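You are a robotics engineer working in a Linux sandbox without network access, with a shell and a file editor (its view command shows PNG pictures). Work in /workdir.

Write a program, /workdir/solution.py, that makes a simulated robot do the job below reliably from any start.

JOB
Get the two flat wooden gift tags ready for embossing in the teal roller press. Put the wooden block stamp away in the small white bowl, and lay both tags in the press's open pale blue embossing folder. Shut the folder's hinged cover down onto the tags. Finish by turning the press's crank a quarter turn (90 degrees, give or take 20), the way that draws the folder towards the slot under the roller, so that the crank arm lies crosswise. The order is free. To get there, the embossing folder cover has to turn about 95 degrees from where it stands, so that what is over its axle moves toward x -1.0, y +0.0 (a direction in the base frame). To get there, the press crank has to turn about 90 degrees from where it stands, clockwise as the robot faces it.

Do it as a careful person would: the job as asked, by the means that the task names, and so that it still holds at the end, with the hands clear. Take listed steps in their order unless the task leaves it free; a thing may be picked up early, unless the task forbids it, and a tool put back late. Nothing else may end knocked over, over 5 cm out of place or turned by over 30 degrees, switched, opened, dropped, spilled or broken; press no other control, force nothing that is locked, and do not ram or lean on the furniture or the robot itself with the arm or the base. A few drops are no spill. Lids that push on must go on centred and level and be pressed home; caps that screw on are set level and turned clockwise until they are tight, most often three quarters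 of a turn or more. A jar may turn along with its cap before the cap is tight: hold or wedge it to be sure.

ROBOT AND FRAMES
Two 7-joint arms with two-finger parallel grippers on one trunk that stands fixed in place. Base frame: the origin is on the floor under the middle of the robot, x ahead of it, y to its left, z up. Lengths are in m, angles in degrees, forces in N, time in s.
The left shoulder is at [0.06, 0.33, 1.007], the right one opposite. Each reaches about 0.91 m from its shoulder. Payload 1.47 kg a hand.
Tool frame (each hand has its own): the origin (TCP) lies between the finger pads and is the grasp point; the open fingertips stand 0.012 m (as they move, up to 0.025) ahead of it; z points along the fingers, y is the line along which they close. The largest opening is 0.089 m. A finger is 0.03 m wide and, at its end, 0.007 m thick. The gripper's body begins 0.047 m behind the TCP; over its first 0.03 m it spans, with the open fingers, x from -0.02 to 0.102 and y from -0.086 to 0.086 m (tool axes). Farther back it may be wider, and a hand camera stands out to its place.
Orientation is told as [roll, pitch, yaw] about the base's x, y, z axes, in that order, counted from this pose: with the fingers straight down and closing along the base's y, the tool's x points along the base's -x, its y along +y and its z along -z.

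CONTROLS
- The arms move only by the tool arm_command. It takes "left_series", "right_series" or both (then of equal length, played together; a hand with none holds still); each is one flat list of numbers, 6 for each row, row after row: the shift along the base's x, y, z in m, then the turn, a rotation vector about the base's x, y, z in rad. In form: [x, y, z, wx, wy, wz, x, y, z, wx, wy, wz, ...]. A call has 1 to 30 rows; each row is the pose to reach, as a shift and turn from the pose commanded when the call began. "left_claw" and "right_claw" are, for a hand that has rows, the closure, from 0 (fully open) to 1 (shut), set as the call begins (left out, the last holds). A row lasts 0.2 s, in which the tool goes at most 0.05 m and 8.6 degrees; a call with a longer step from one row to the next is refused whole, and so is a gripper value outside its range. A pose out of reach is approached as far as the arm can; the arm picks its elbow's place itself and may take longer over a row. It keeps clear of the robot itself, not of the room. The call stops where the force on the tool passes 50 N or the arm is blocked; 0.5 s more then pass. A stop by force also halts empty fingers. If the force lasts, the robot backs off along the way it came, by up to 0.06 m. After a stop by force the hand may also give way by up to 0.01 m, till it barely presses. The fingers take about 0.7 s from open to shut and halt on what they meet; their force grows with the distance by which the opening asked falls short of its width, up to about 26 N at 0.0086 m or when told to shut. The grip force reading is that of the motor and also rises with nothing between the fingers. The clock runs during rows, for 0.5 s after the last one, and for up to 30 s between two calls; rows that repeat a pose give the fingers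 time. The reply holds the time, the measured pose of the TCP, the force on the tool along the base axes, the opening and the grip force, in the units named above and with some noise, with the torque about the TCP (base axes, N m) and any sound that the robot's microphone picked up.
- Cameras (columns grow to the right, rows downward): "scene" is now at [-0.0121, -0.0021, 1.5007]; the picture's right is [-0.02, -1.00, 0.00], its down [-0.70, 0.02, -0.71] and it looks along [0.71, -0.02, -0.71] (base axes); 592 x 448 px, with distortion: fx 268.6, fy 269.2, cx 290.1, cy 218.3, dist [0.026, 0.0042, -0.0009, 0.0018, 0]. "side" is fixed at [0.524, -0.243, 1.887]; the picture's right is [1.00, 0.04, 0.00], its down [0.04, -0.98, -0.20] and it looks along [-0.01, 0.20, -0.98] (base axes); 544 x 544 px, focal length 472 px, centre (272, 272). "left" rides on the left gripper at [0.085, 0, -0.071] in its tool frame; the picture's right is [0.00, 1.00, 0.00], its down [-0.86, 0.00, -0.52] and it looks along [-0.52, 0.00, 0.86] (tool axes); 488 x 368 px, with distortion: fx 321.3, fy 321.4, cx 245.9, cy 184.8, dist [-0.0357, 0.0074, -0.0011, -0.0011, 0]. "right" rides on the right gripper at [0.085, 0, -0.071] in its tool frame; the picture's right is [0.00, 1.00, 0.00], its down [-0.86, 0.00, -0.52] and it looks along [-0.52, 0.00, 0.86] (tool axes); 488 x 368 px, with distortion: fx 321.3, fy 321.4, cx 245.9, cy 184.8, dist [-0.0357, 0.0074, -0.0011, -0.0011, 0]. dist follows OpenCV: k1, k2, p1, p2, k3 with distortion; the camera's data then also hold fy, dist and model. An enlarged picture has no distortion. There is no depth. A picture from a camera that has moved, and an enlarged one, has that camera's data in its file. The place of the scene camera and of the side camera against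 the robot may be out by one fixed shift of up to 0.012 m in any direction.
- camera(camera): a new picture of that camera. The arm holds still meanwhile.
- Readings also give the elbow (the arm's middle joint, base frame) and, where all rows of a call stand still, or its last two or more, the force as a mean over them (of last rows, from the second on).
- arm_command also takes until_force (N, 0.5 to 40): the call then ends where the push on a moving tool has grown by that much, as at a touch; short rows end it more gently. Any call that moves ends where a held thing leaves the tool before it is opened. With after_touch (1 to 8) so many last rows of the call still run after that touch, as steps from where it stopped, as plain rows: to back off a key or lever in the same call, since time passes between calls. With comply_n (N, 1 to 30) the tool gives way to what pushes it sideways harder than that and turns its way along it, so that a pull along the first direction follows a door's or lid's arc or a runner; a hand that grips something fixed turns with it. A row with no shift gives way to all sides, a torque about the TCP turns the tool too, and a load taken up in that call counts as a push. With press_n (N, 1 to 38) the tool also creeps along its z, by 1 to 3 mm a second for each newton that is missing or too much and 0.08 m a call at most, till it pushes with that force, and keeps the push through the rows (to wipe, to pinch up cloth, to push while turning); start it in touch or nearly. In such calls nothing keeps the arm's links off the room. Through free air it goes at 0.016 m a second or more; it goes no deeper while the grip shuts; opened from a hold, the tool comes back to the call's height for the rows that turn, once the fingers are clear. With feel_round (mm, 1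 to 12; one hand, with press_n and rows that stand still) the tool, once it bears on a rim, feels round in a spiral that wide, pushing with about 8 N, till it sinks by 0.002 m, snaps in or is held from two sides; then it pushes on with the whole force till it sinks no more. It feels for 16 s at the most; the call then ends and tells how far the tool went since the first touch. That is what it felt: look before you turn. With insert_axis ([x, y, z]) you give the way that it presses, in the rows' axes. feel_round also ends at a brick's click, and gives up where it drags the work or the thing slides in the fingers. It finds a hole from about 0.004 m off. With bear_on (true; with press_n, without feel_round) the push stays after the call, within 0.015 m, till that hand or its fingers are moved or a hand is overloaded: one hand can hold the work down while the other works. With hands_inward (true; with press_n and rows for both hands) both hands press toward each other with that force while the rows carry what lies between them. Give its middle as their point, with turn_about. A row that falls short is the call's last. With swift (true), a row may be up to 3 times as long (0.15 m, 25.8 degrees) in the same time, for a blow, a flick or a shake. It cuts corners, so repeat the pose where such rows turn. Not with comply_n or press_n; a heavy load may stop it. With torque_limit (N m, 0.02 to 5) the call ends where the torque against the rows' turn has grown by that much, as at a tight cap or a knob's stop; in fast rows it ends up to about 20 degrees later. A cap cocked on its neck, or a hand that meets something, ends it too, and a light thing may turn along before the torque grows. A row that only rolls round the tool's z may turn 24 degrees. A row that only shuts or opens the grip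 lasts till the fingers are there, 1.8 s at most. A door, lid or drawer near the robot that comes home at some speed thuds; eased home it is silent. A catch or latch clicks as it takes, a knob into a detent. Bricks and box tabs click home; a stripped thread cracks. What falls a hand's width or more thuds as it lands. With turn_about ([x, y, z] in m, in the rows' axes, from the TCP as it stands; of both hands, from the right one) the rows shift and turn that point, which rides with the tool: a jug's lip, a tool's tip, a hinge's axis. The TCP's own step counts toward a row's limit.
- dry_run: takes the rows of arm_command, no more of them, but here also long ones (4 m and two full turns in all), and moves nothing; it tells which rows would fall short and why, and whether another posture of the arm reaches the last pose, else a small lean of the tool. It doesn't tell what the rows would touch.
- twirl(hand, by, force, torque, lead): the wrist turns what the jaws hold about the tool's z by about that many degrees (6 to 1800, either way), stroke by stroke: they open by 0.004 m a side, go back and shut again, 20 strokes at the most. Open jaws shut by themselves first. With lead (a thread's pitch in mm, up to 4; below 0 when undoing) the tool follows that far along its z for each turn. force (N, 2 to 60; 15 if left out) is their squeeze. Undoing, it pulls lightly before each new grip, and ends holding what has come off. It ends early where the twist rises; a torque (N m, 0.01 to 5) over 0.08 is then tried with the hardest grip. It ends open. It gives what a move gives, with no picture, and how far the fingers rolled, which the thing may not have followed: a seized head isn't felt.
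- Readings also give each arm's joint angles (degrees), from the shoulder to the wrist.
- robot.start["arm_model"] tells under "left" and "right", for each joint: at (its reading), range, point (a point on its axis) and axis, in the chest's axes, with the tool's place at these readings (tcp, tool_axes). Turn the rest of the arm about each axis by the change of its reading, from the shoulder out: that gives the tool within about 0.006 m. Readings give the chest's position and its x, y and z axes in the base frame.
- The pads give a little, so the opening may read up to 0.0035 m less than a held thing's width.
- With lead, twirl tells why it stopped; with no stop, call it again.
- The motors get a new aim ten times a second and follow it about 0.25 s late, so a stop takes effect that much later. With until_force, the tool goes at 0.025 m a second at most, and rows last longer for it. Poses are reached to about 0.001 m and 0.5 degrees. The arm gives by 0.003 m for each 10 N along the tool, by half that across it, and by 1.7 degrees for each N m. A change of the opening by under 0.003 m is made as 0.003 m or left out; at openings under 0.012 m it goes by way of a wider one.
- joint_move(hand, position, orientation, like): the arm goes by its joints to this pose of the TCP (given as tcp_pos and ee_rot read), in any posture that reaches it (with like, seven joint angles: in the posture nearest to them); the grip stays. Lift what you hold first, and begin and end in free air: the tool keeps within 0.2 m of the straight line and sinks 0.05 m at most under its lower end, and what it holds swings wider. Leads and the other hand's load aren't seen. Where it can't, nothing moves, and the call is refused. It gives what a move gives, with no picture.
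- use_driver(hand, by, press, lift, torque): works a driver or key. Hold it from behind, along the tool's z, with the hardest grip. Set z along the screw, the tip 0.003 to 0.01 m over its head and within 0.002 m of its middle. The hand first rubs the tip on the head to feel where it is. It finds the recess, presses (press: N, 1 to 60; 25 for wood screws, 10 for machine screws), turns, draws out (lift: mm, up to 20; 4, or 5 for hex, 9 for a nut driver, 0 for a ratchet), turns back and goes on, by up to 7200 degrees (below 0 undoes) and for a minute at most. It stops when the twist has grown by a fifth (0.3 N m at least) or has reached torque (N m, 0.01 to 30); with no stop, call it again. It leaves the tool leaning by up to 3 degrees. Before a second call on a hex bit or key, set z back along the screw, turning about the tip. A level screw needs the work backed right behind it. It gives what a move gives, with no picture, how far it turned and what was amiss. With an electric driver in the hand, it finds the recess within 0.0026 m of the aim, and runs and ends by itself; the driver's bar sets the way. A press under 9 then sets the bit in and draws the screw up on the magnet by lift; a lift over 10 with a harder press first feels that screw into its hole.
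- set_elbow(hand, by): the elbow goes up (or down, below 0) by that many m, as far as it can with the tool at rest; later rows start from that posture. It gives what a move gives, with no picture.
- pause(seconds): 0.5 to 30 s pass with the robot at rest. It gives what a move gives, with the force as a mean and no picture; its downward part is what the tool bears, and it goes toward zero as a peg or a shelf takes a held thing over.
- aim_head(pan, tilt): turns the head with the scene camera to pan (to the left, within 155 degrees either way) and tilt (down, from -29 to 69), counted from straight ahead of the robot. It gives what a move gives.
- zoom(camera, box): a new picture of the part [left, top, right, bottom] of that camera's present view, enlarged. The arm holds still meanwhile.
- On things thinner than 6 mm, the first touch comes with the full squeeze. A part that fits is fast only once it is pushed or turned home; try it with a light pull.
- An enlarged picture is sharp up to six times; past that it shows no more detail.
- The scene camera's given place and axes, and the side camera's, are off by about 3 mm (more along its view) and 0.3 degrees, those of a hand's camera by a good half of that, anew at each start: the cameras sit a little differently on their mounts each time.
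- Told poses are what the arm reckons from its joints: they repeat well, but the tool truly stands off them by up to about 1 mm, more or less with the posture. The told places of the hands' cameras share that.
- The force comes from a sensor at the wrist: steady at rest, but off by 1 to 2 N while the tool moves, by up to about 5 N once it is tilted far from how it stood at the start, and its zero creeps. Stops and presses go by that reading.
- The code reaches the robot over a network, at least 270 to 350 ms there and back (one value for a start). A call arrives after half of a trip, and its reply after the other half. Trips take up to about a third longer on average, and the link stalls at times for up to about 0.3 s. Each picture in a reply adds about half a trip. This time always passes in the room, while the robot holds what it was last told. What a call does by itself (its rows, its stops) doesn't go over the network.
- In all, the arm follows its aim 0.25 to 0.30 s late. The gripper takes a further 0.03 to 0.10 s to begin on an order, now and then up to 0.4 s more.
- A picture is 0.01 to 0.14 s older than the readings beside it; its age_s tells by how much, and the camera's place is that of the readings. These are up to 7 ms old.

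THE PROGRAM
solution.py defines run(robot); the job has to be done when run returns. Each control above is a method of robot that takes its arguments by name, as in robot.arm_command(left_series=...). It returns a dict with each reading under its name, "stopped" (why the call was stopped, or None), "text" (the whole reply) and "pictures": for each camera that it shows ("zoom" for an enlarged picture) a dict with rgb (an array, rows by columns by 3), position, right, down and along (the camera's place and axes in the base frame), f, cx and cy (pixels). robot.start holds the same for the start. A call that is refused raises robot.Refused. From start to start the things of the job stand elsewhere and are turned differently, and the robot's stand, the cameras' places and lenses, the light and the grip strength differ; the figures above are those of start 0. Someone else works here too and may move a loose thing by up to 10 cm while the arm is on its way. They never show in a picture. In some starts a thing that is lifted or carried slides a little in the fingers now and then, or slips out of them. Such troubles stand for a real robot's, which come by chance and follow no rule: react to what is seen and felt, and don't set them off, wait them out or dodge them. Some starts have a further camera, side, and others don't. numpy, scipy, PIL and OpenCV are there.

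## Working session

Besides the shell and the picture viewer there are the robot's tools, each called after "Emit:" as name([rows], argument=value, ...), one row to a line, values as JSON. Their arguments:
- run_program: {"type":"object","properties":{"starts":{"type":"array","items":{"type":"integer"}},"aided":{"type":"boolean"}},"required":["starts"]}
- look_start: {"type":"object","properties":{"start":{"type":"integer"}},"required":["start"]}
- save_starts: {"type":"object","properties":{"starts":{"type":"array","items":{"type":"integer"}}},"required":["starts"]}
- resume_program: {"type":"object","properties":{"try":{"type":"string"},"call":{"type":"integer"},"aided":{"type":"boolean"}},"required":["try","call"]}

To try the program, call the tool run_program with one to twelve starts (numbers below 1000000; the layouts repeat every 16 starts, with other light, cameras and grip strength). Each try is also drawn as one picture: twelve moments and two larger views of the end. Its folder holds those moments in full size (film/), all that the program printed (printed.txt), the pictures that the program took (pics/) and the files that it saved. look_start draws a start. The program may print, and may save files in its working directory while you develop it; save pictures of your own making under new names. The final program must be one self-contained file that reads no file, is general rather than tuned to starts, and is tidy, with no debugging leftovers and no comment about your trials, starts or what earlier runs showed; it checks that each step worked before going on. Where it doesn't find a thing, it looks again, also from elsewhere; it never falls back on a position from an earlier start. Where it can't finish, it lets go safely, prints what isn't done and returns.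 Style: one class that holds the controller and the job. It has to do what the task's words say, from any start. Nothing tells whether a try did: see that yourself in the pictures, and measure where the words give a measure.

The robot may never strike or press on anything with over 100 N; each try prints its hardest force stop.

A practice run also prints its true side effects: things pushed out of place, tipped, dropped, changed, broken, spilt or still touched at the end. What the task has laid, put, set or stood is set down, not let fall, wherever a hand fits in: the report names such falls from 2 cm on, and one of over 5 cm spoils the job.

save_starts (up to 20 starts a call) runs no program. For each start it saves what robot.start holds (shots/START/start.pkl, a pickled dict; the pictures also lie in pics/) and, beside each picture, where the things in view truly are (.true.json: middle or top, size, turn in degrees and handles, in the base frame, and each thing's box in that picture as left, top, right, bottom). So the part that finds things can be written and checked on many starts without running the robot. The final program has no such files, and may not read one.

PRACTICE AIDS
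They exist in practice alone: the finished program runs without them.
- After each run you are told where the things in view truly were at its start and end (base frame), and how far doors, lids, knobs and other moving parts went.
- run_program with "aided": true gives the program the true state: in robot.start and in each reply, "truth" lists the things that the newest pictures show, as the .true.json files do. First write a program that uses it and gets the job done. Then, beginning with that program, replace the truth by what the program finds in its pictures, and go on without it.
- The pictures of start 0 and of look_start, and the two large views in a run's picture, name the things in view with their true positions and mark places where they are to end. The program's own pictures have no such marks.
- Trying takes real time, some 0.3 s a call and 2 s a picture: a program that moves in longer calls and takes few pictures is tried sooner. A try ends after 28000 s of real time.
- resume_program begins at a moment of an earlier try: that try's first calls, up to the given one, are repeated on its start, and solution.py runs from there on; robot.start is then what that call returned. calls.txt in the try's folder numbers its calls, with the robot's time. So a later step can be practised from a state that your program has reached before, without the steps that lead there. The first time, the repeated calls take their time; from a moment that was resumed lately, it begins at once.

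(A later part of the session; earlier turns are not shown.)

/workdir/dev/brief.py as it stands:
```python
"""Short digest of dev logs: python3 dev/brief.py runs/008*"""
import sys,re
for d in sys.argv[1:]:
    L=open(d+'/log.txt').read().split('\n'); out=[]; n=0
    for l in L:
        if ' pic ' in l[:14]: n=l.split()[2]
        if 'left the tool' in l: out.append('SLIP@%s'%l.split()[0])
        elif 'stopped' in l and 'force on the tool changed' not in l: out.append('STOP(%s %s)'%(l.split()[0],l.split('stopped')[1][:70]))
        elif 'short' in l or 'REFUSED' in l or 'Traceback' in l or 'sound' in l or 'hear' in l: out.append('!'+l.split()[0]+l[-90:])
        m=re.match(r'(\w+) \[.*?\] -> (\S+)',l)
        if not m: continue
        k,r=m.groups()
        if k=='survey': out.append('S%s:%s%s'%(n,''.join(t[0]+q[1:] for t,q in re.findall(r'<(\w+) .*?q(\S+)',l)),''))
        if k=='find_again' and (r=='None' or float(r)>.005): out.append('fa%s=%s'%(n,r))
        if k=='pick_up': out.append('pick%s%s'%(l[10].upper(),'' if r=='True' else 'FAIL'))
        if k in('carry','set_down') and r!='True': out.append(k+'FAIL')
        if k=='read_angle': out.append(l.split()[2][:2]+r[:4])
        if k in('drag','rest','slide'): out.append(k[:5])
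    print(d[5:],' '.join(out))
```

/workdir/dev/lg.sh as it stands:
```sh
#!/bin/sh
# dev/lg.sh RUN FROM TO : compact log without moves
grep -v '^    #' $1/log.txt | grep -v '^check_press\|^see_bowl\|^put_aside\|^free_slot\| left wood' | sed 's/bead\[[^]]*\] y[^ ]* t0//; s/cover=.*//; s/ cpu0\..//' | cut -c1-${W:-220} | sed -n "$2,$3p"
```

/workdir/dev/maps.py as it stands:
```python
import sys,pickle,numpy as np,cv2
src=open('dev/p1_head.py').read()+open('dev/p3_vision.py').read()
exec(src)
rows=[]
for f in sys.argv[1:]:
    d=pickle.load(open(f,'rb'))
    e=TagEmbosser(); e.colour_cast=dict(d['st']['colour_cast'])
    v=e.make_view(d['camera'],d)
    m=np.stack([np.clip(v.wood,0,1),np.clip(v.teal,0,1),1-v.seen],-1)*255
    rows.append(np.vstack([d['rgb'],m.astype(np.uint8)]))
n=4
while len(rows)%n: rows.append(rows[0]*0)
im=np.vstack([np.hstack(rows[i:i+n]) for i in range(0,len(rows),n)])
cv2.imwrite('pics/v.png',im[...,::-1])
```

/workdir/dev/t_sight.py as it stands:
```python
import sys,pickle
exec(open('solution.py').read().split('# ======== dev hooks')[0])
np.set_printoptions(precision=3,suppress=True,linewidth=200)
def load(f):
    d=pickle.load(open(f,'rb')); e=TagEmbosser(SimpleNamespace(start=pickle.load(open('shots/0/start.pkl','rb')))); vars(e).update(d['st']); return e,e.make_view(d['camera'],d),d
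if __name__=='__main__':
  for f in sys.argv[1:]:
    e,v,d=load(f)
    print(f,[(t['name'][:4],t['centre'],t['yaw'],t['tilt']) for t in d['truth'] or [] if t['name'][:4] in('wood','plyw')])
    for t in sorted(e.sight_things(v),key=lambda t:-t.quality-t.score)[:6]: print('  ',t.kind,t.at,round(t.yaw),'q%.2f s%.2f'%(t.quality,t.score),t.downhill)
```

Emit:
run_program(starts=[15,14], aided=true)

```text
start 15: the program ran to its end; ended at 887 s after 445 calls; force stops 0; side effects: none; picture: runs/015_start15/film.png
truly, at the start (base frame, m): wood block stamp middle [0.598, 0.035, 0.819], turned -90.0 degrees; bead dish middle [0.517, -0.46, 0.776], turned 59.0 degrees; plywood gift tag middle [0.614, -0.131, 0.761], turned -74.0 degrees; embossing folder top [0.608, 0.035, 0.806], turned -90.0 degrees; plywood gift tag middle [0.577, -0.249, 0.761], turned -167.0 degrees; embossing folder cover middle [0.68, 0.035, 0.876], turned to 95.0 degrees (shut 0.0, open 99.0); press crank middle [0.484, 0.15, 0.863], turned to 0.0 degrees (shut 0.0, open 360.0)
truly, at the end (base frame, m): wood block stamp middle [0.581, -0.172, 0.776], turned 25.0 degrees; bead dish middle [0.517, -0.46, 0.776], turned 59.0 degrees; plywood gift tag middle [0.604, -0.012, 0.807], turned 0.0 degrees; embossing folder top [0.608, 0.035, 0.806], turned -90.0 degrees; plywood gift tag middle [0.604, 0.056, 0.807], turned -1.0 degrees; embossing folder cover middle [0.68, 0.035, 0.876], turned to 95.1 degrees (shut 0.0, open 99.0); press crank middle [0.484, 0.15, 0.863], turned to 0.0 degrees (shut 0.0, open 360.0); press bed middle [0.61, 0.035, 0.8], slid to 0.0 (shut 0.0, open 0.23); cream card middle [0.79, -0.095, 0.76], its own corners [[0.718, -0.15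, 0.76], [0.866, -0.145, 0.76], [0.862, -0.04, 0.76], [0.714, -0.045, 0.76]], 100% lying open; press roller middle [0.61, 0.15, 0.831], turned to 0.0 degrees (shut 0.0, open 360.0); embossing press middle [0.61, 0.15, 0.819], turned -90.0 degrees; crinkled foil piece middle [0.833, -0.386, 0.762], its own corners [[0.773, -0.331, 0.76], [0.8, -0.443, 0.764], [0.894, -0.439, 0.764], [0.866, -0.315, 0.761]], 100% lying open; white backing paper middle [0.845, -0.392, 0.763], its own corners [[0.784, -0.33, 0.761], [0.83, -0.422, 0.778], [0.905, -0.457, 0.767], [0.872, -0.31, 0.761]], 95% lying open; grid paper sheet middle [0.85, -0.398, 0.76], its own corners [[0.71, -0.182, 0.76], [0.71, -0.614, 0.76], [0.99, -0.614, 0.76], [0.99, -0.182, 0.76]], 100% lying open; silicone mat middle [0.817, -0.434, 0.761], its own corners [[0.724, -0.384, 0.761], [0.767, -0.527, 0.761], [0.91, -0.483, 0.761], [0.866, -0.34, 0.761]], 100% lying open; eraser middle [0.935, -0.08, 0.766], turned -75.0 degrees
truly, parts that move: embossing folder cover turns from 0 (shut) to 99 (open) degrees: 95 at the start, 95 to 95.1 on the way, 95.1 at the end; press crank turns from 0 (shut) to 360 (open) degrees: 0 at the start, 0 to 0 on the way, 0 at the end; press roller turns from 0 (shut) to 360 (open) degrees: 0 at the start, 0 to 0 on the way, 0 at the end; press bed slides from 0 (shut) to 230 (open) mm: 0 at the start, 0 to 0 on the way, 0 at the end; punch plunger slides from 0 (shut) to 16 (open) mm: -0 at the start, -0 to -0 on the way, -0 at the end; punch lever turns from -9 (shut) to 2 (open) degrees: -9 at the start, -9 to -9 on the way, -9 at the end
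Stopped, as the stamp and the tags could not all be found and placed. Not done: put the stamp in the bowl and the tags in the folder; shut the cover; turn the crank
clock 886.8 pics 175 calls 445

start 14: the program ran to its end; ended at 932 s after 479 calls; force stops 0; side effects: none; picture: runs/015_start14/film.png
truly, at the start (base frame, m): wood block stamp middle [0.598, 0.085, 0.819], turned -90.0 degrees; bead dish middle [0.534, -0.266, 0.776], turned 127.0 degrees; plywood gift tag middle [0.613, -0.073, 0.761], turned -55.0 degrees; embossing folder top [0.608, 0.085, 0.806], turned -90.0 degrees; plywood gift tag middle [0.498, -0.132, 0.761], turned 71.0 degrees; embossing folder cover middle [0.68, 0.085, 0.876], turned to 95.0 degrees (shut 0.0, open 99.0); press crank middle [0.484, 0.2, 0.863], turned to 0.0 degrees (shut 0.0, open 360.0)
truly, at the end (base frame, m): wood block stamp middle [0.642, 0.131, 0.819], turned -90.0 degrees; bead dish middle [0.534, -0.266, 0.776], turned 127.0 degrees; plywood gift tag middle [0.602, 0.041, 0.807], turned 0.0 degrees; embossing folder top [0.608, 0.085, 0.806], turned -90.0 degrees; plywood gift tag middle [0.498, -0.132, 0.761], turned 71.0 degrees; embossing folder cover middle [0.681, 0.085, 0.876], turned to 95.7 degrees (shut 0.0, open 99.0); press crank middle [0.484, 0.199, 0.863], turned to 0.9 degrees (shut 0.0, open 360.0); press bed middle [0.61, 0.085, 0.8], slid to 0.0001 (shut 0.0, open 0.23); press roller middle [0.61, 0.2, 0.831], turned to 0.4 degrees (shut 0.0, open 360.0); embossing press middle [0.61, 0.2, 0.819], turned -90.0 degrees; cream card middle [0.79, -0.045, 0.76], its own corners [[0.718, -0.1, 0.76], [0.866, -0.095, 0.76], [0.862, 0.01, 0.76], [0.714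, 0.005, 0.76]], 100% lying open; eraser middle [0.935, -0.03, 0.766], turned -75.0 degrees; punch plunger middle [0.759, 0.42, 0.8], slid to -0.0 (shut 0.0, open 0.016); punch lever middle [0.791, 0.42, 0.808], turned to -9.0 degrees (shut -9.0, open 2.0)
truly, parts that move: embossing folder cover turns from 0 (shut) to 99 (open) degrees: 95 at the start, 95 to 95.7 on the way, 95.7 at the end; press crank turns from 0 (shut) to 360 (open) degrees: 0 at the start, 0 to 0.9 on the way, 0.9 at the end; press roller turns from 0 (shut) to 360 (open) degrees: 0 at the start, 0 to 0.4 on the way, 0.4 at the end; press bed slides from 0 (shut) to 230 (open) mm: 0 at the start, 0 to 0.1 on the way, 0.1 at the end; punch plunger slides from 0 (shut) to 16 (open) mm: -0 at the start, -0 to -0 on the way, -0 at the end; punch lever turns from -9 (shut) to 2 (open) degrees: -9 at the start, -9 to -9 on the way, -9 at the end
Stopped, as the stamp and the tags could not all be found and placed. Not done: put the stamp in the bowl and the tags in the folder; shut the cover; turn the crank
clock 931.9 pics 175 calls 479
```

```bash
cd /workdir; python3 dev/brief.py runs/015* | cut -c1-1000; for s in 15 14; do grep -o 'wood\[[^]]*\] y[^ ]* t[0-9]*' runs/015_start$s/log.txt | uniq | tr '\n' ';'; echo; done; W=200 dev/lg.sh runs/015_start14 1 22
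```

```text
015_start14 rest S4:s.00t.00t.00 fa6=0.0632 fa8=None pickSFAIL S17:t.00t.00s.74 fa18=0.0057 fa19=None pickSFAIL S21:t.00t.00s.99 fa22=0.0076 fa23=None pickSFAIL S25:t.00t.00s.00 fa26=0.0065 fa27=None pickSFAIL rest S32:t.00t.00s.99 fa33=0.0072 fa34=None pickSFAIL S44:t.00t.00s.74 pickT S57:t.00t.00s.75 pickT S63:t.00t.00s.00 fa64=0.0069 fa65=None pickSFAIL S75:t.00t.00s.76 pickT S81:t.00t.00s.99 fa82=0.0068 fa83=None pickSFAIL S93:t.00t.00s.76 pickT S99:t.00t.00s.00 fa101=0.0055 fa102=None pickSFAIL S105:t.00t.00s.00 pickT S118:t.00t.00s.78 pickT S131:t.00t.00s.76 pickT S137:t.00t.00s.99 fa138=0.0064 fa139=None pickSFAIL S142:t.00t.00s.99 fa143=0.0063 fa144=None pickSFAIL S147:t.00t.00s.00 fa148=0.0064 fa149=None pickSFAIL S159:t.00t.00s.75 pickT S172:t.00t.00s.74 pickT
015_start15 rest S4:s.00t.00t.00 pickS S15:t.00t.75 S24:t.00t.75 S33:t.00t.75 S42:t.00t.74 rest S54:t.00t.76 pickT S67:t.00t.94s.68 pickT S73:t.00t.00s.89 pickS S78:t.00t.00s.89 fa79=0.0133 fa80=0.0187 fa82=0.0216 fa84=0.0225 pickSFAIL S88:t.00t.00s.88 fa89=0.0102 fa90=0.0220 fa91=0.0214 fa92=0.0221 fa93=0.0079 fa94=0.0055 fa95=0.0077 pickSFAIL S98:t.00t.00s.88 fa99=None pickSFAIL S102:t.00t.00s.97 fa103=0.0082 fa104=0.0223 fa105=0.0214 fa107=0.0219 pickSFAIL S112:t.00t.00s.90 fa113=None pickSFAIL S116:t.00t.00s.96 fa118=0.0183 fa120=0.0103 fa121=0.0225 fa122=0.0154 pickSFAIL S126:t.00t.00s.88 fa127=None pickSFAIL S130:t.00t.00s.93 fa131=None pickSFAIL S134:t.00t.00s.96 fa136=0.0183 fa137=0.0222 fa139=0.0221 pickSFAIL S144:t.00t.00s.88 fa145=0.0055 fa146=0.0155 pickSFAIL S151:t.00t.00s.88 fa152=0.0056 fa153=0.0157 fa154=0.0214 fa156=0.0221 fa157=0.0217 pickSFAIL S161:t.00t.00s.96 fa163=0.0187 pickSFAIL S168:t.00t.00s.90 fa169=0.0053 fa170=0.0160 fa171=0.0223 fa173=0.0214 pickSFAIL
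wood[0.598, 0.035, 0.819] y-90.0 t0;wood[0.578, -0.124, 0.776] y117.0 t173;wood[0.569, -0.087, 0.775] y48.0 t173;wood[0.553, -0.082, 0.776] y26.0 t90;wood[0.581, -0.172, 0.776] y25.0 t90;
wood[0.598, 0.085, 0.819] y-90.0 t0;wood[0.642, 0.131, 0.819] y-90.0 t0;
rest [right] -> None
measure_press [] -> True press=[0.6093, 0.2004, 0.7611, 0.1535] watch_bias=[-0.0005, -0.0012, 0.0, -0.3478]
  #7 pic 3 right wood[0.598, 0.085, 0.819] y-90.0 t0  plyw[0.613, -0.073, 0.761] y-55.0 t0 plyw[0.498, -0.132, 0.761] y71.0 t0 
  #9 pic 4 right wood[0.598, 0.085, 0.819] y-90.0 t0  plyw[0.613, -0.073, 0.761] y-55.0 t0 plyw[0.498, -0.132, 0.761] y71.0 t0 
survey [] -> None bowl=[0.5329, -0.2657, 0.7941] things=[<stamp [0.5943 0.0832 0.8241] y90 q1.00 h0.019>, <tag [ 0.4964 -0.1333  0.7626] y71 q1.00 h0.003>, <tag [ 0.6115 -0.0755  0.7626] y306 q1.00 h0
  #12 pic 5 right wood[0.598, 0.085, 0.819] y-90.0 t0  plyw[0.613, -0.073, 0.761] y-55.0 t0 plyw[0.498, -0.132, 0.761] y71.0 t0 
find_again [<stamp [0.5976 0.0867 0.8241] y90 q1.00 h0.019>] -> 0.0049
  #14 pic 6 right wood[0.642, 0.131, 0.819] y-90.0 t0  plyw[0.613, -0.073, 0.761] y-55.0 t0 plyw[0.498, -0.132, 0.761] y71.0 t0 
find_again [<stamp [0.641  0.1326 0.8241] y90 q1.00 h0.019>] -> 0.0632
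  #17 pic 7 right wood[0.642, 0.131, 0.819] y-90.0 t0  plyw[0.613, -0.073, 0.761] y-55.0 t0 plyw[0.498, -0.132, 0.761] y71.0 t0 
find_again [<stamp [0.6399 0.1341 0.8241] y91 q1.00 h0.019>] -> 0.0023
  #19 pic 8 right wood[0.642, 0.131, 0.819] y-90.0 t0  plyw[0.613, -0.073, 0.761] y-55.0 t0 plyw[0.498, -0.132, 0.761] y71.0 t0 
find_again [<stamp [0.6399 0.1341 0.8241] y91 q1.00 h0.019>] -> None
approach [<stamp [0.6399 0.1341 0.8241] y91 q1.00 h0.019>] -> None cpu1.5
pick_up [<stamp [0.6399 0.1341 0.8241] y91 q1.00 h0.019>] -> False held=None cpu1.5
  #22 pic 9 right wood[0.642, 0.131, 0.819] y-90.0 t0  plyw[0.613, -0.073, 0.761] y-55.0 t0 plyw[0.498, -0.132, 0.761] y71.0 t0 
  #24 pic 10 right wood[0.642, 0.131, 0.819] y-90.0 t0  plyw[0.613, -0.073, 0.761] y-55.0 t0 plyw[0.498, -0.132, 0.761] y71.0 t0 
  #26 pic 11 right wood[0.642, 0.131, 0.819] y-90.0 t0  plyw[0.613, -0.073, 0.761] y-55.0 t0 plyw[0.498, -0.132, 0.761] y71.0 t0 
  #28 pic 12 right wood[0.642, 0.131, 0.819] y-90.0 t0  plyw[0.613, -0.073, 0.761] y-55.0 t0 plyw[0.498, -0.132, 0.761] y71.0 t0 
  #30 pic 13 right wood[0.642, 0.131, 0.819] y-90.0 t0  plyw[0.613, -0.073, 0.761] y-55.0 t0 plyw[0.498, -0.132, 0.761] y71.0 t0 
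  #32 pic 14 right wood[0.642, 0.131, 0.819] y-90.0 t0  plyw[0.613, -0.073, 0.761] y-55.0 t0 plyw[0.498, -0.132, 0.761] y71.0 t0 
  #34 pic 15 right wood[0.642, 0.131, 0.819] y-90.0 t0  plyw[0.613, -0.073, 0.761] y-55.0 t0 plyw[0.498, -0.132, 0.761] y71.0 t0 
```

```bash
cd /workdir; python3 dev/maps.py runs/015_start14/v08.pkl runs/015_start14/v09.pkl runs/015_start14/v18.pkl runs/015_start14/v19.pkl runs/015_start15/v08.pkl runs/015_start15/v69.pkl runs/015_start15/v80.pkl runs/015_start15/v82.pkl; python3 -c "
import cv2; im=cv2.imread('pics/v.png'); cv2.imwrite('pics/v.png',cv2.resize(im,None,fx=.8,fy=.8,interpolation=cv2.INTER_AREA))"; python3 dev/t_sight.py runs/015_start14/v08.pkl runs/015_start14/v09.pkl runs/015_start14/v19.pkl runs/015_start15/v80.pkl runs/015_start15/v82.pkl | cut -c1-100 | awk '/^runs/{n=0} n++<4'
```

```text
runs/015_start14/v08.pkl [('wood', [0.642, 0.131, 0.819], -90.0, 0), ('plyw', [0.613, -0.073, 0.761]
runs/015_start14/v09.pkl [('wood', [0.642, 0.131, 0.819], -90.0, 0), ('plyw', [0.613, -0.073, 0.761]
   tag [ 0.612 -0.075  0.763] 306 q1.00 s0.76 None
   tag [ 0.612 -0.075  0.763] 306 q1.00 s0.76 None
   stamp [0.638 0.129 0.824] 90 q0.74 s0.62 None
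runs/015_start14/v19.pkl [('wood', [0.642, 0.131, 0.819], -90.0, 0), ('plyw', [0.613, -0.073, 0.761]
runs/015_start15/v80.pkl [('wood', [0.581, -0.172, 0.776], 25.0, 90), ('plyw', [0.604, -0.012, 0.807
   stamp [ 0.577 -0.176  0.777] 25 q0.81 s0.56 None
   stamp [ 0.584 -0.173  0.776] 17 q0.62 s0.42 None
   stamp [ 0.58  -0.171  0.787] 109 q0.54 s0.43 None
runs/015_start15/v82.pkl [('wood', [0.581, -0.172, 0.776], 25.0, 90), ('plyw', [0.604, -0.012, 0.807
   stamp [ 0.594 -0.167  0.787] 25 q0.85 s0.72 None
   stamp [ 0.594 -0.167  0.787] 25 q0.85 s0.72 None
   stamp [ 0.574 -0.177  0.777] 26 q0.76 s0.52 None
```

View /workdir/pics/v.png

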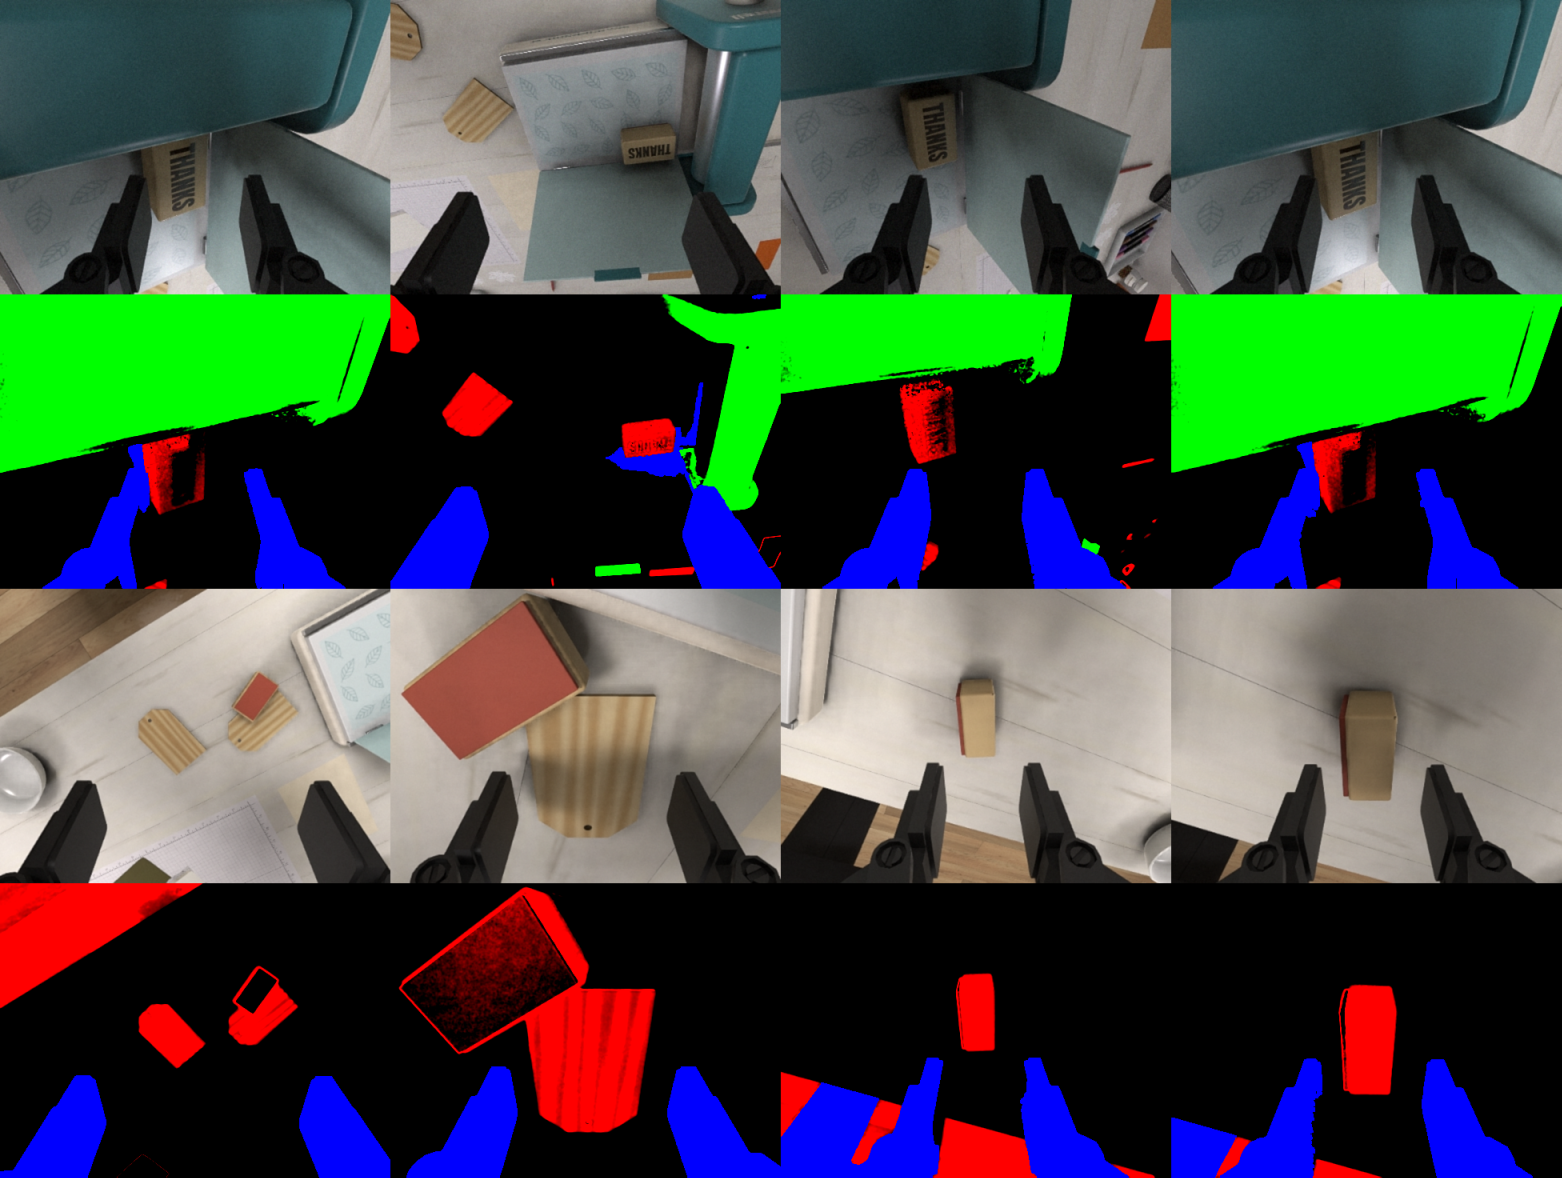

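```bash
cd /workdir && wc -l dev/p*.py && cat dev/p1_head.py dev/p2_motion.py
```

```text
   58 dev/p1_head.py
  181 dev/p2_motion.py
  359 dev/p3_vision.py
  507 dev/p4_job.py
 1105 total
"""Readies two plywood gift tags for embossing in a roller press.

The right hand puts the stamp in the bowl, lays the tags side by side in the folder and eases
the cover down. The left hand watches the press with its camera and turns the crank at the end.
A pose is [x, y, z, roll, pitch, yaw] of the TCP, in metres and degrees.
"""
from itertools import product
from types import SimpleNamespace

import cv2
import numpy as np
from scipy.ndimage import map_coordinates, maximum_filter1d
from scipy.optimize import minimize
from scipy.spatial.transform import Rotation


class TagEmbosser:
    # Robot. The finger tables run over OPENINGS.
    DOWN = np.diag([-1.0, 1.0, -1.0])
    OPENINGS = [0.0, 0.018, 0.0308, 0.0439, 0.0527, 0.0619, 0.0707, 0.0799, 0.0887]
    CLOSURES = [1.0, 0.8, 0.65, 0.5, 0.4, 0.3, 0.2, 0.1, 0.0]
    TIP_AHEAD = [0.025, 0.0258, 0.0253, 0.024, 0.0227, 0.0211, 0.0188, 0.016, 0.013]
    KNUCKLE_OUT = [0.052, 0.059, 0.064, 0.069, 0.072, 0.076, 0.079, 0.083, 0.086]
    WIDE = 0.0887
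    LENS = np.array([0.085, 0.0, -0.071])
    REACH = 0.635
    REST = {"right": [0.56, -0.36, 1.1, 0, 0, -45], "left": [0.56, 0.3, 1.1, 0, 0, 20]}
    REST_JOINTS = [35, 15, -30, 80, 10, 90, -140]

    # Loose things. A tag's outline runs about its middle, with the hole end at +x. The stamp may
    # rest on three faces, each told by the size of its wood and the height of the wood's middle.
    TAG = np.array([0.09, 0.056, 0.003])
    TAG_OUTLINE = np.array([[-0.045, -0.028], [0.0295, -0.028], [0.045, -0.0125],
                            [0.045, 0.0125], [0.0295, 0.028], [-0.045, 0.028]])
    STAMP_RESTS = (((0.052, 0.031, 0.019), 0.017), ((0.052, 0.02, 0.031), 0.016),
                   ((0.031, 0.02, 0.052), 0.027))
    BOWL_RADIUS, BOWL_HEIGHT, BOWL_FLOOR = 0.047, 0.033, 0.004

    # Press, in its own frame: on the table under its middle, x along the roller, y the feed.
    FOLDER = np.array([-0.002, -0.115, 0.046])
    FOLDER_HALF = np.array([0.062, 0.083])
    HINGE = np.array([0.064, -0.115, 0.048])
    COVER_LENGTH = 0.132
    CRANK_AXIS = np.array([-0.145, 0.0, 0.071])
    CRANK_RADIUS = 0.05
    FEED_PER_DEGREE = 0.00016
    DESK_HEIGHT = 0.76
    # The press as blocks that stand on the table: x from, x to, y from, y to, top.
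    PRESS_BLOCKS = ((-0.08, 0.08, -0.205, 0.205, 0.046), (-0.08, 0.08, -0.02, 0.02, 0.114),
                    (-0.096, -0.079, -0.047, 0.047, 0.06), (-0.096, -0.079, -0.04, 0.04, 0.118),
                    (0.079, 0.096, -0.047, 0.047, 0.06), (0.079, 0.096, -0.04, 0.04, 0.118))
    COVER_BLOCKS = ((0.063, 0.07, -0.198, -0.032, 0.115), (0.069, 0.078, -0.198, -0.032, 0.182))

    # Where the left hand watches the press from, and the places that a search looks at.
    WATCH_POSES = ((-0.10, -0.01, 0.27, 0, 12, 5), (-0.2, 0.1, 0.3, -34, -8, 20))
    SEARCH_PLACES = ((-0.01, -0.13, 0.046), (-0.06, -0.34, 0), (-0.04, -0.53, 0),
                     (-0.14, -0.42, 0), (0.08, -0.38, 0), (-0.04, -0.7, 0), (-0.14, -0.2, 0),
                     (0.1, -0.58, 0), (-0.14, -0.6, 0))
    def __init__(self, robot):
        self.robot = robot
        self.state = dict(robot.start)
        self.shoulder = {hand: np.add(model["point"][0], robot.start["chest position"])
                         for hand, model in robot.start["arm_model"].items()}
        self.colour_cast = {}
        self.press = None
        self.cover, self.crank = 95.0, 0.0
        self.watch_bias = np.zeros(4)
        self.bowl, self.things, self.held = None, [], None

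    # ---------------------------------------------------------------- the robot

    def call(self, control, **arguments):
        reply = getattr(self.robot, control)(**arguments)
        self.state.update(reply)
        return reply

    def look(self, camera):
        return self.make_view(camera, self.call("camera", camera=camera)["pictures"][camera])

    def pose(self, hand):
        """The measured pose, with the yaw counted on through the range of that wrist."""
        pose = np.r_[self.state[hand + "_tcp_pos"], self.state[hand + "_ee_rot"]]
        lowest = -300 if hand == "right" else -60
        pose[5] = (pose[5] - lowest) % 360 + lowest
        return pose

    def opening(self, hand):
        return self.state[hand + "_opening"]

    def tip_ahead(self, opening):
        return np.interp(opening, self.OPENINGS, self.TIP_AHEAD)

    @staticmethod
    def raised(pose, height):
        return pose + [0, 0, height, 0, 0, 0]

    @staticmethod
    def between(waypoints, step, turn):
        """Poses along straight legs, at most step and turn apart, without the first."""
        poses = []
        for start, end in zip(waypoints, waypoints[1:]):
            leg = end - start
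            count = max(np.linalg.norm(leg[:3]) / step, np.abs(leg[3:]).sum() / turn, 1)
            poses += list(np.linspace(start, end, int(np.ceil(count)) + 1)[1:])
        return poses

    def move(self, hand, *waypoints, step=0.04, turn=7.5, **force):
        """Moves through waypoints. False if a touch, a lost load or the arm's reach ended it."""
        poses = self.between([self.pose(hand), *waypoints], step, turn)
        while poses:
            start, batch, poses = self.pose(hand), poses[:22], poses[22:]
            back = self.axes(start).T
            rows = [np.r_[pose[:3] - start[:3], Rotation.from_matrix(self.axes(pose) @ back).as_rotvec()]
                    for pose in batch]
            reply = self.call("arm_command", **{hand + "_series": np.ravel(rows).tolist()}, **force)
            miss = self.pose(hand) - batch[-1]
            if reply["stopped"] or np.linalg.norm(miss[:3]) > 0.004 or np.abs(miss[3:]).max() > 2:
                return False
        return True

    def set_fingers(self, hand, opening):
        if opening == 0 or abs(opening - self.opening(hand)) > 0.002:
            closure = float(np.interp(opening, self.OPENINGS, self.CLOSURES))
            self.call("arm_command", **{hand + "_series": [0.0] * 18, hand + "_claw": closure})

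    def stretch(self, hand, pose):
        """Distance from shoulder to wrist that a pose needs; REACH is the most that is used."""
        along = self.axes(pose)[:, 2]
        span = pose[:3] - 0.247 * along - self.shoulder[hand]
        axial = span @ along
        return np.hypot(axial, np.linalg.norm(span - axial * along) - 0.076)

    def bearing(self, hand, place):
        x, y = place[:2] - self.shoulder[hand][:2]
        return np.degrees(np.arctan2(y, x))

    def within_reach(self, hand, pose):
        """The pose, drawn towards the robot as far as the arm's length asks."""
        pose = pose.copy()
        while self.stretch(hand, pose) > self.REACH + 0.008 and pose[0] > 0.3:
            pose[0] -= 0.003
        return pose

    def view_pose(self, hand, place, distance):
        """A pose from which the hand's camera sees a place from above, clear of the fingers."""
        bearing = self.bearing(hand, place)
        yaw = bearing - 45 if hand == "right" else bearing + 45
        for pitch in (15, 8, 0, -8, -16, -24):
            axes = self.axes([0, 0, 0, 0, pitch, yaw])
            tcp = place - axes @ (self.LENS + distance * np.array([-0.39, 0, 0.92]))
            pose = np.r_[tcp, 0, pitch, yaw]
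            if self.stretch(hand, pose) < self.REACH - 0.02:
                break
        return self.within_reach(hand, pose)

    # ---------------------------------------------------------------- keeping clear

    def hand_points(self, opening):
        """Points on the gripper's underside and flanks, in the tool's frame."""
        tip, half = self.tip_ahead(opening), opening / 2
        knuckle = np.interp(opening, self.OPENINGS, self.KNUCKLE_OUT)
        slabs = ((-0.015, 0.015, half, half + 0.007, tip),
                 (-0.015, 0.015, half, half + 0.015, tip - 0.011),
                 (-0.01, 0.01, half, (half + 0.02 + knuckle) / 2, tip - 0.038),
                 (-0.01, 0.01, half, knuckle, tip - 0.063),
                 (-0.025, 0.025, 0, 0.052, -0.04), (0.07, 0.106, 0, 0.014, -0.055),
                 (-0.058, 0.038, 0, 0.02, -0.068), (-0.038, 0.038, 0, 0.052, -0.09),
                 (-0.058, 0.05, 0, 0.052, -0.13), (-0.045, 0.045, 0, 0.045, -0.19))

        def ticks(low, high):
            return np.linspace(low, high, 2 + int((high - low) / 0.014))

        side = np.vstack([self.box(ticks(x0, x1), ticks(y0, y1), [z]) for x0, x1, y0, y1, z in slabs])
        return np.vstack([side, side * [1, -1, 1]])

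    def walls(self, points, margin):
        """Height of the table, the press or the bowl, the highest within margin of each point."""
        x, y, _ = self.to_press(points).T
        tops = np.zeros(len(points))
        _, side, up = self.turn(roll=self.crank) @ [0, 0, self.CRANK_RADIUS]
        crank = (-0.168, -0.095, min(side, 0) - 0.013, max(side, 0) + 0.013, max(up, 0) + 0.083)
        cover = self.COVER_BLOCKS if self.cover > 20 else ()
        for x0, x1, y0, y1, top in (*self.PRESS_BLOCKS, *cover, crank):
            over = (x > x0 - margin) & (x < x1 + margin) & (y > y0 - margin) & (y < y1 + margin)
            tops[over] = np.maximum(tops[over], top)
        tops += self.press[2]
        if self.bowl is not None:
            over = np.linalg.norm((points - self.bowl)[:, :2], axis=1) < self.BOWL_RADIUS + margin
            tops[over] = np.maximum(tops[over], self.press[2] + self.BOWL_HEIGHT)
        return tops

    def terrain(self, points, margin, spare=None):
        """Like walls, with the loose things too; spare is left out."""
        tops = self.walls(points, margin)
        for thing in self.things:
            if thing is not spare:
                local = np.abs((points - thing.at) @ self.turn(yaw=thing.yaw))
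                over = (local[:, :2] < thing.size[:2] / 2 + margin).all(1)
                tops[over] = np.maximum(tops[over], 2 * thing.at[2] - thing.floor)
        return tops

    def headroom(self, pose, shape, margin, spare=None):
        """How far a shape, told in the tool's frame, could sink from a pose."""
        points = shape @ self.axes(pose).T + pose[:3]
        return (points[:, 2] - self.terrain(points, margin, spare)).min()

    def route(self, hand, goal):
        """The lowest way to a pose on which the empty hand passes over everything."""
        start, shape = self.pose(hand), self.hand_points(self.opening(hand))
        for margin in (0.012, 0.006, 0.002):
            needed = min(0.02, *(self.headroom(end, shape, margin) - 0.002 for end in (start, goal)))
            if needed > 0:
                break
        for height in self.press[2] + np.arange(0.04, 0.28, 0.03):
            route = [self.within_reach(hand, self.raised(pose, max(0, height - pose[2])))
                     for pose in (start, goal)] + [goal]
            if all(self.headroom(pose, shape, margin) >= needed
                   for pose in self.between([start, *route], 0.012, 8)):
                break
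        return route

    def travel(self, hand, goal):
        """Takes the empty hand to a pose, by way of its rest if the arm winds itself up."""
        if np.allclose(self.pose(hand), goal, rtol=0, atol=[0.0015] * 3 + [1] * 3):
            return
        arrived = self.move(hand, *self.route(hand, goal))
        if not arrived or abs(self.state[hand + "_joint angles"][0]) > 105:
            self.rest(hand)
            if not self.move(hand, *self.route(hand, goal)):
                raise RuntimeError(f"the {hand} hand can't get to {goal[:3].round(2)}")

    def rest(self, hand):
        """Lifts the empty hand well clear and puts the arm in a posture with room to all sides."""
        pose = self.pose(hand)
        if pose[2] < self.press[2] + 0.29:
            pose[2] = self.press[2] + 0.3
            self.move(hand, self.within_reach(hand, pose))
        self.call("joint_move", hand=hand, position=self.REST[hand][:3],
                  orientation=self.REST[hand][3:], like=self.REST_JOINTS)
```

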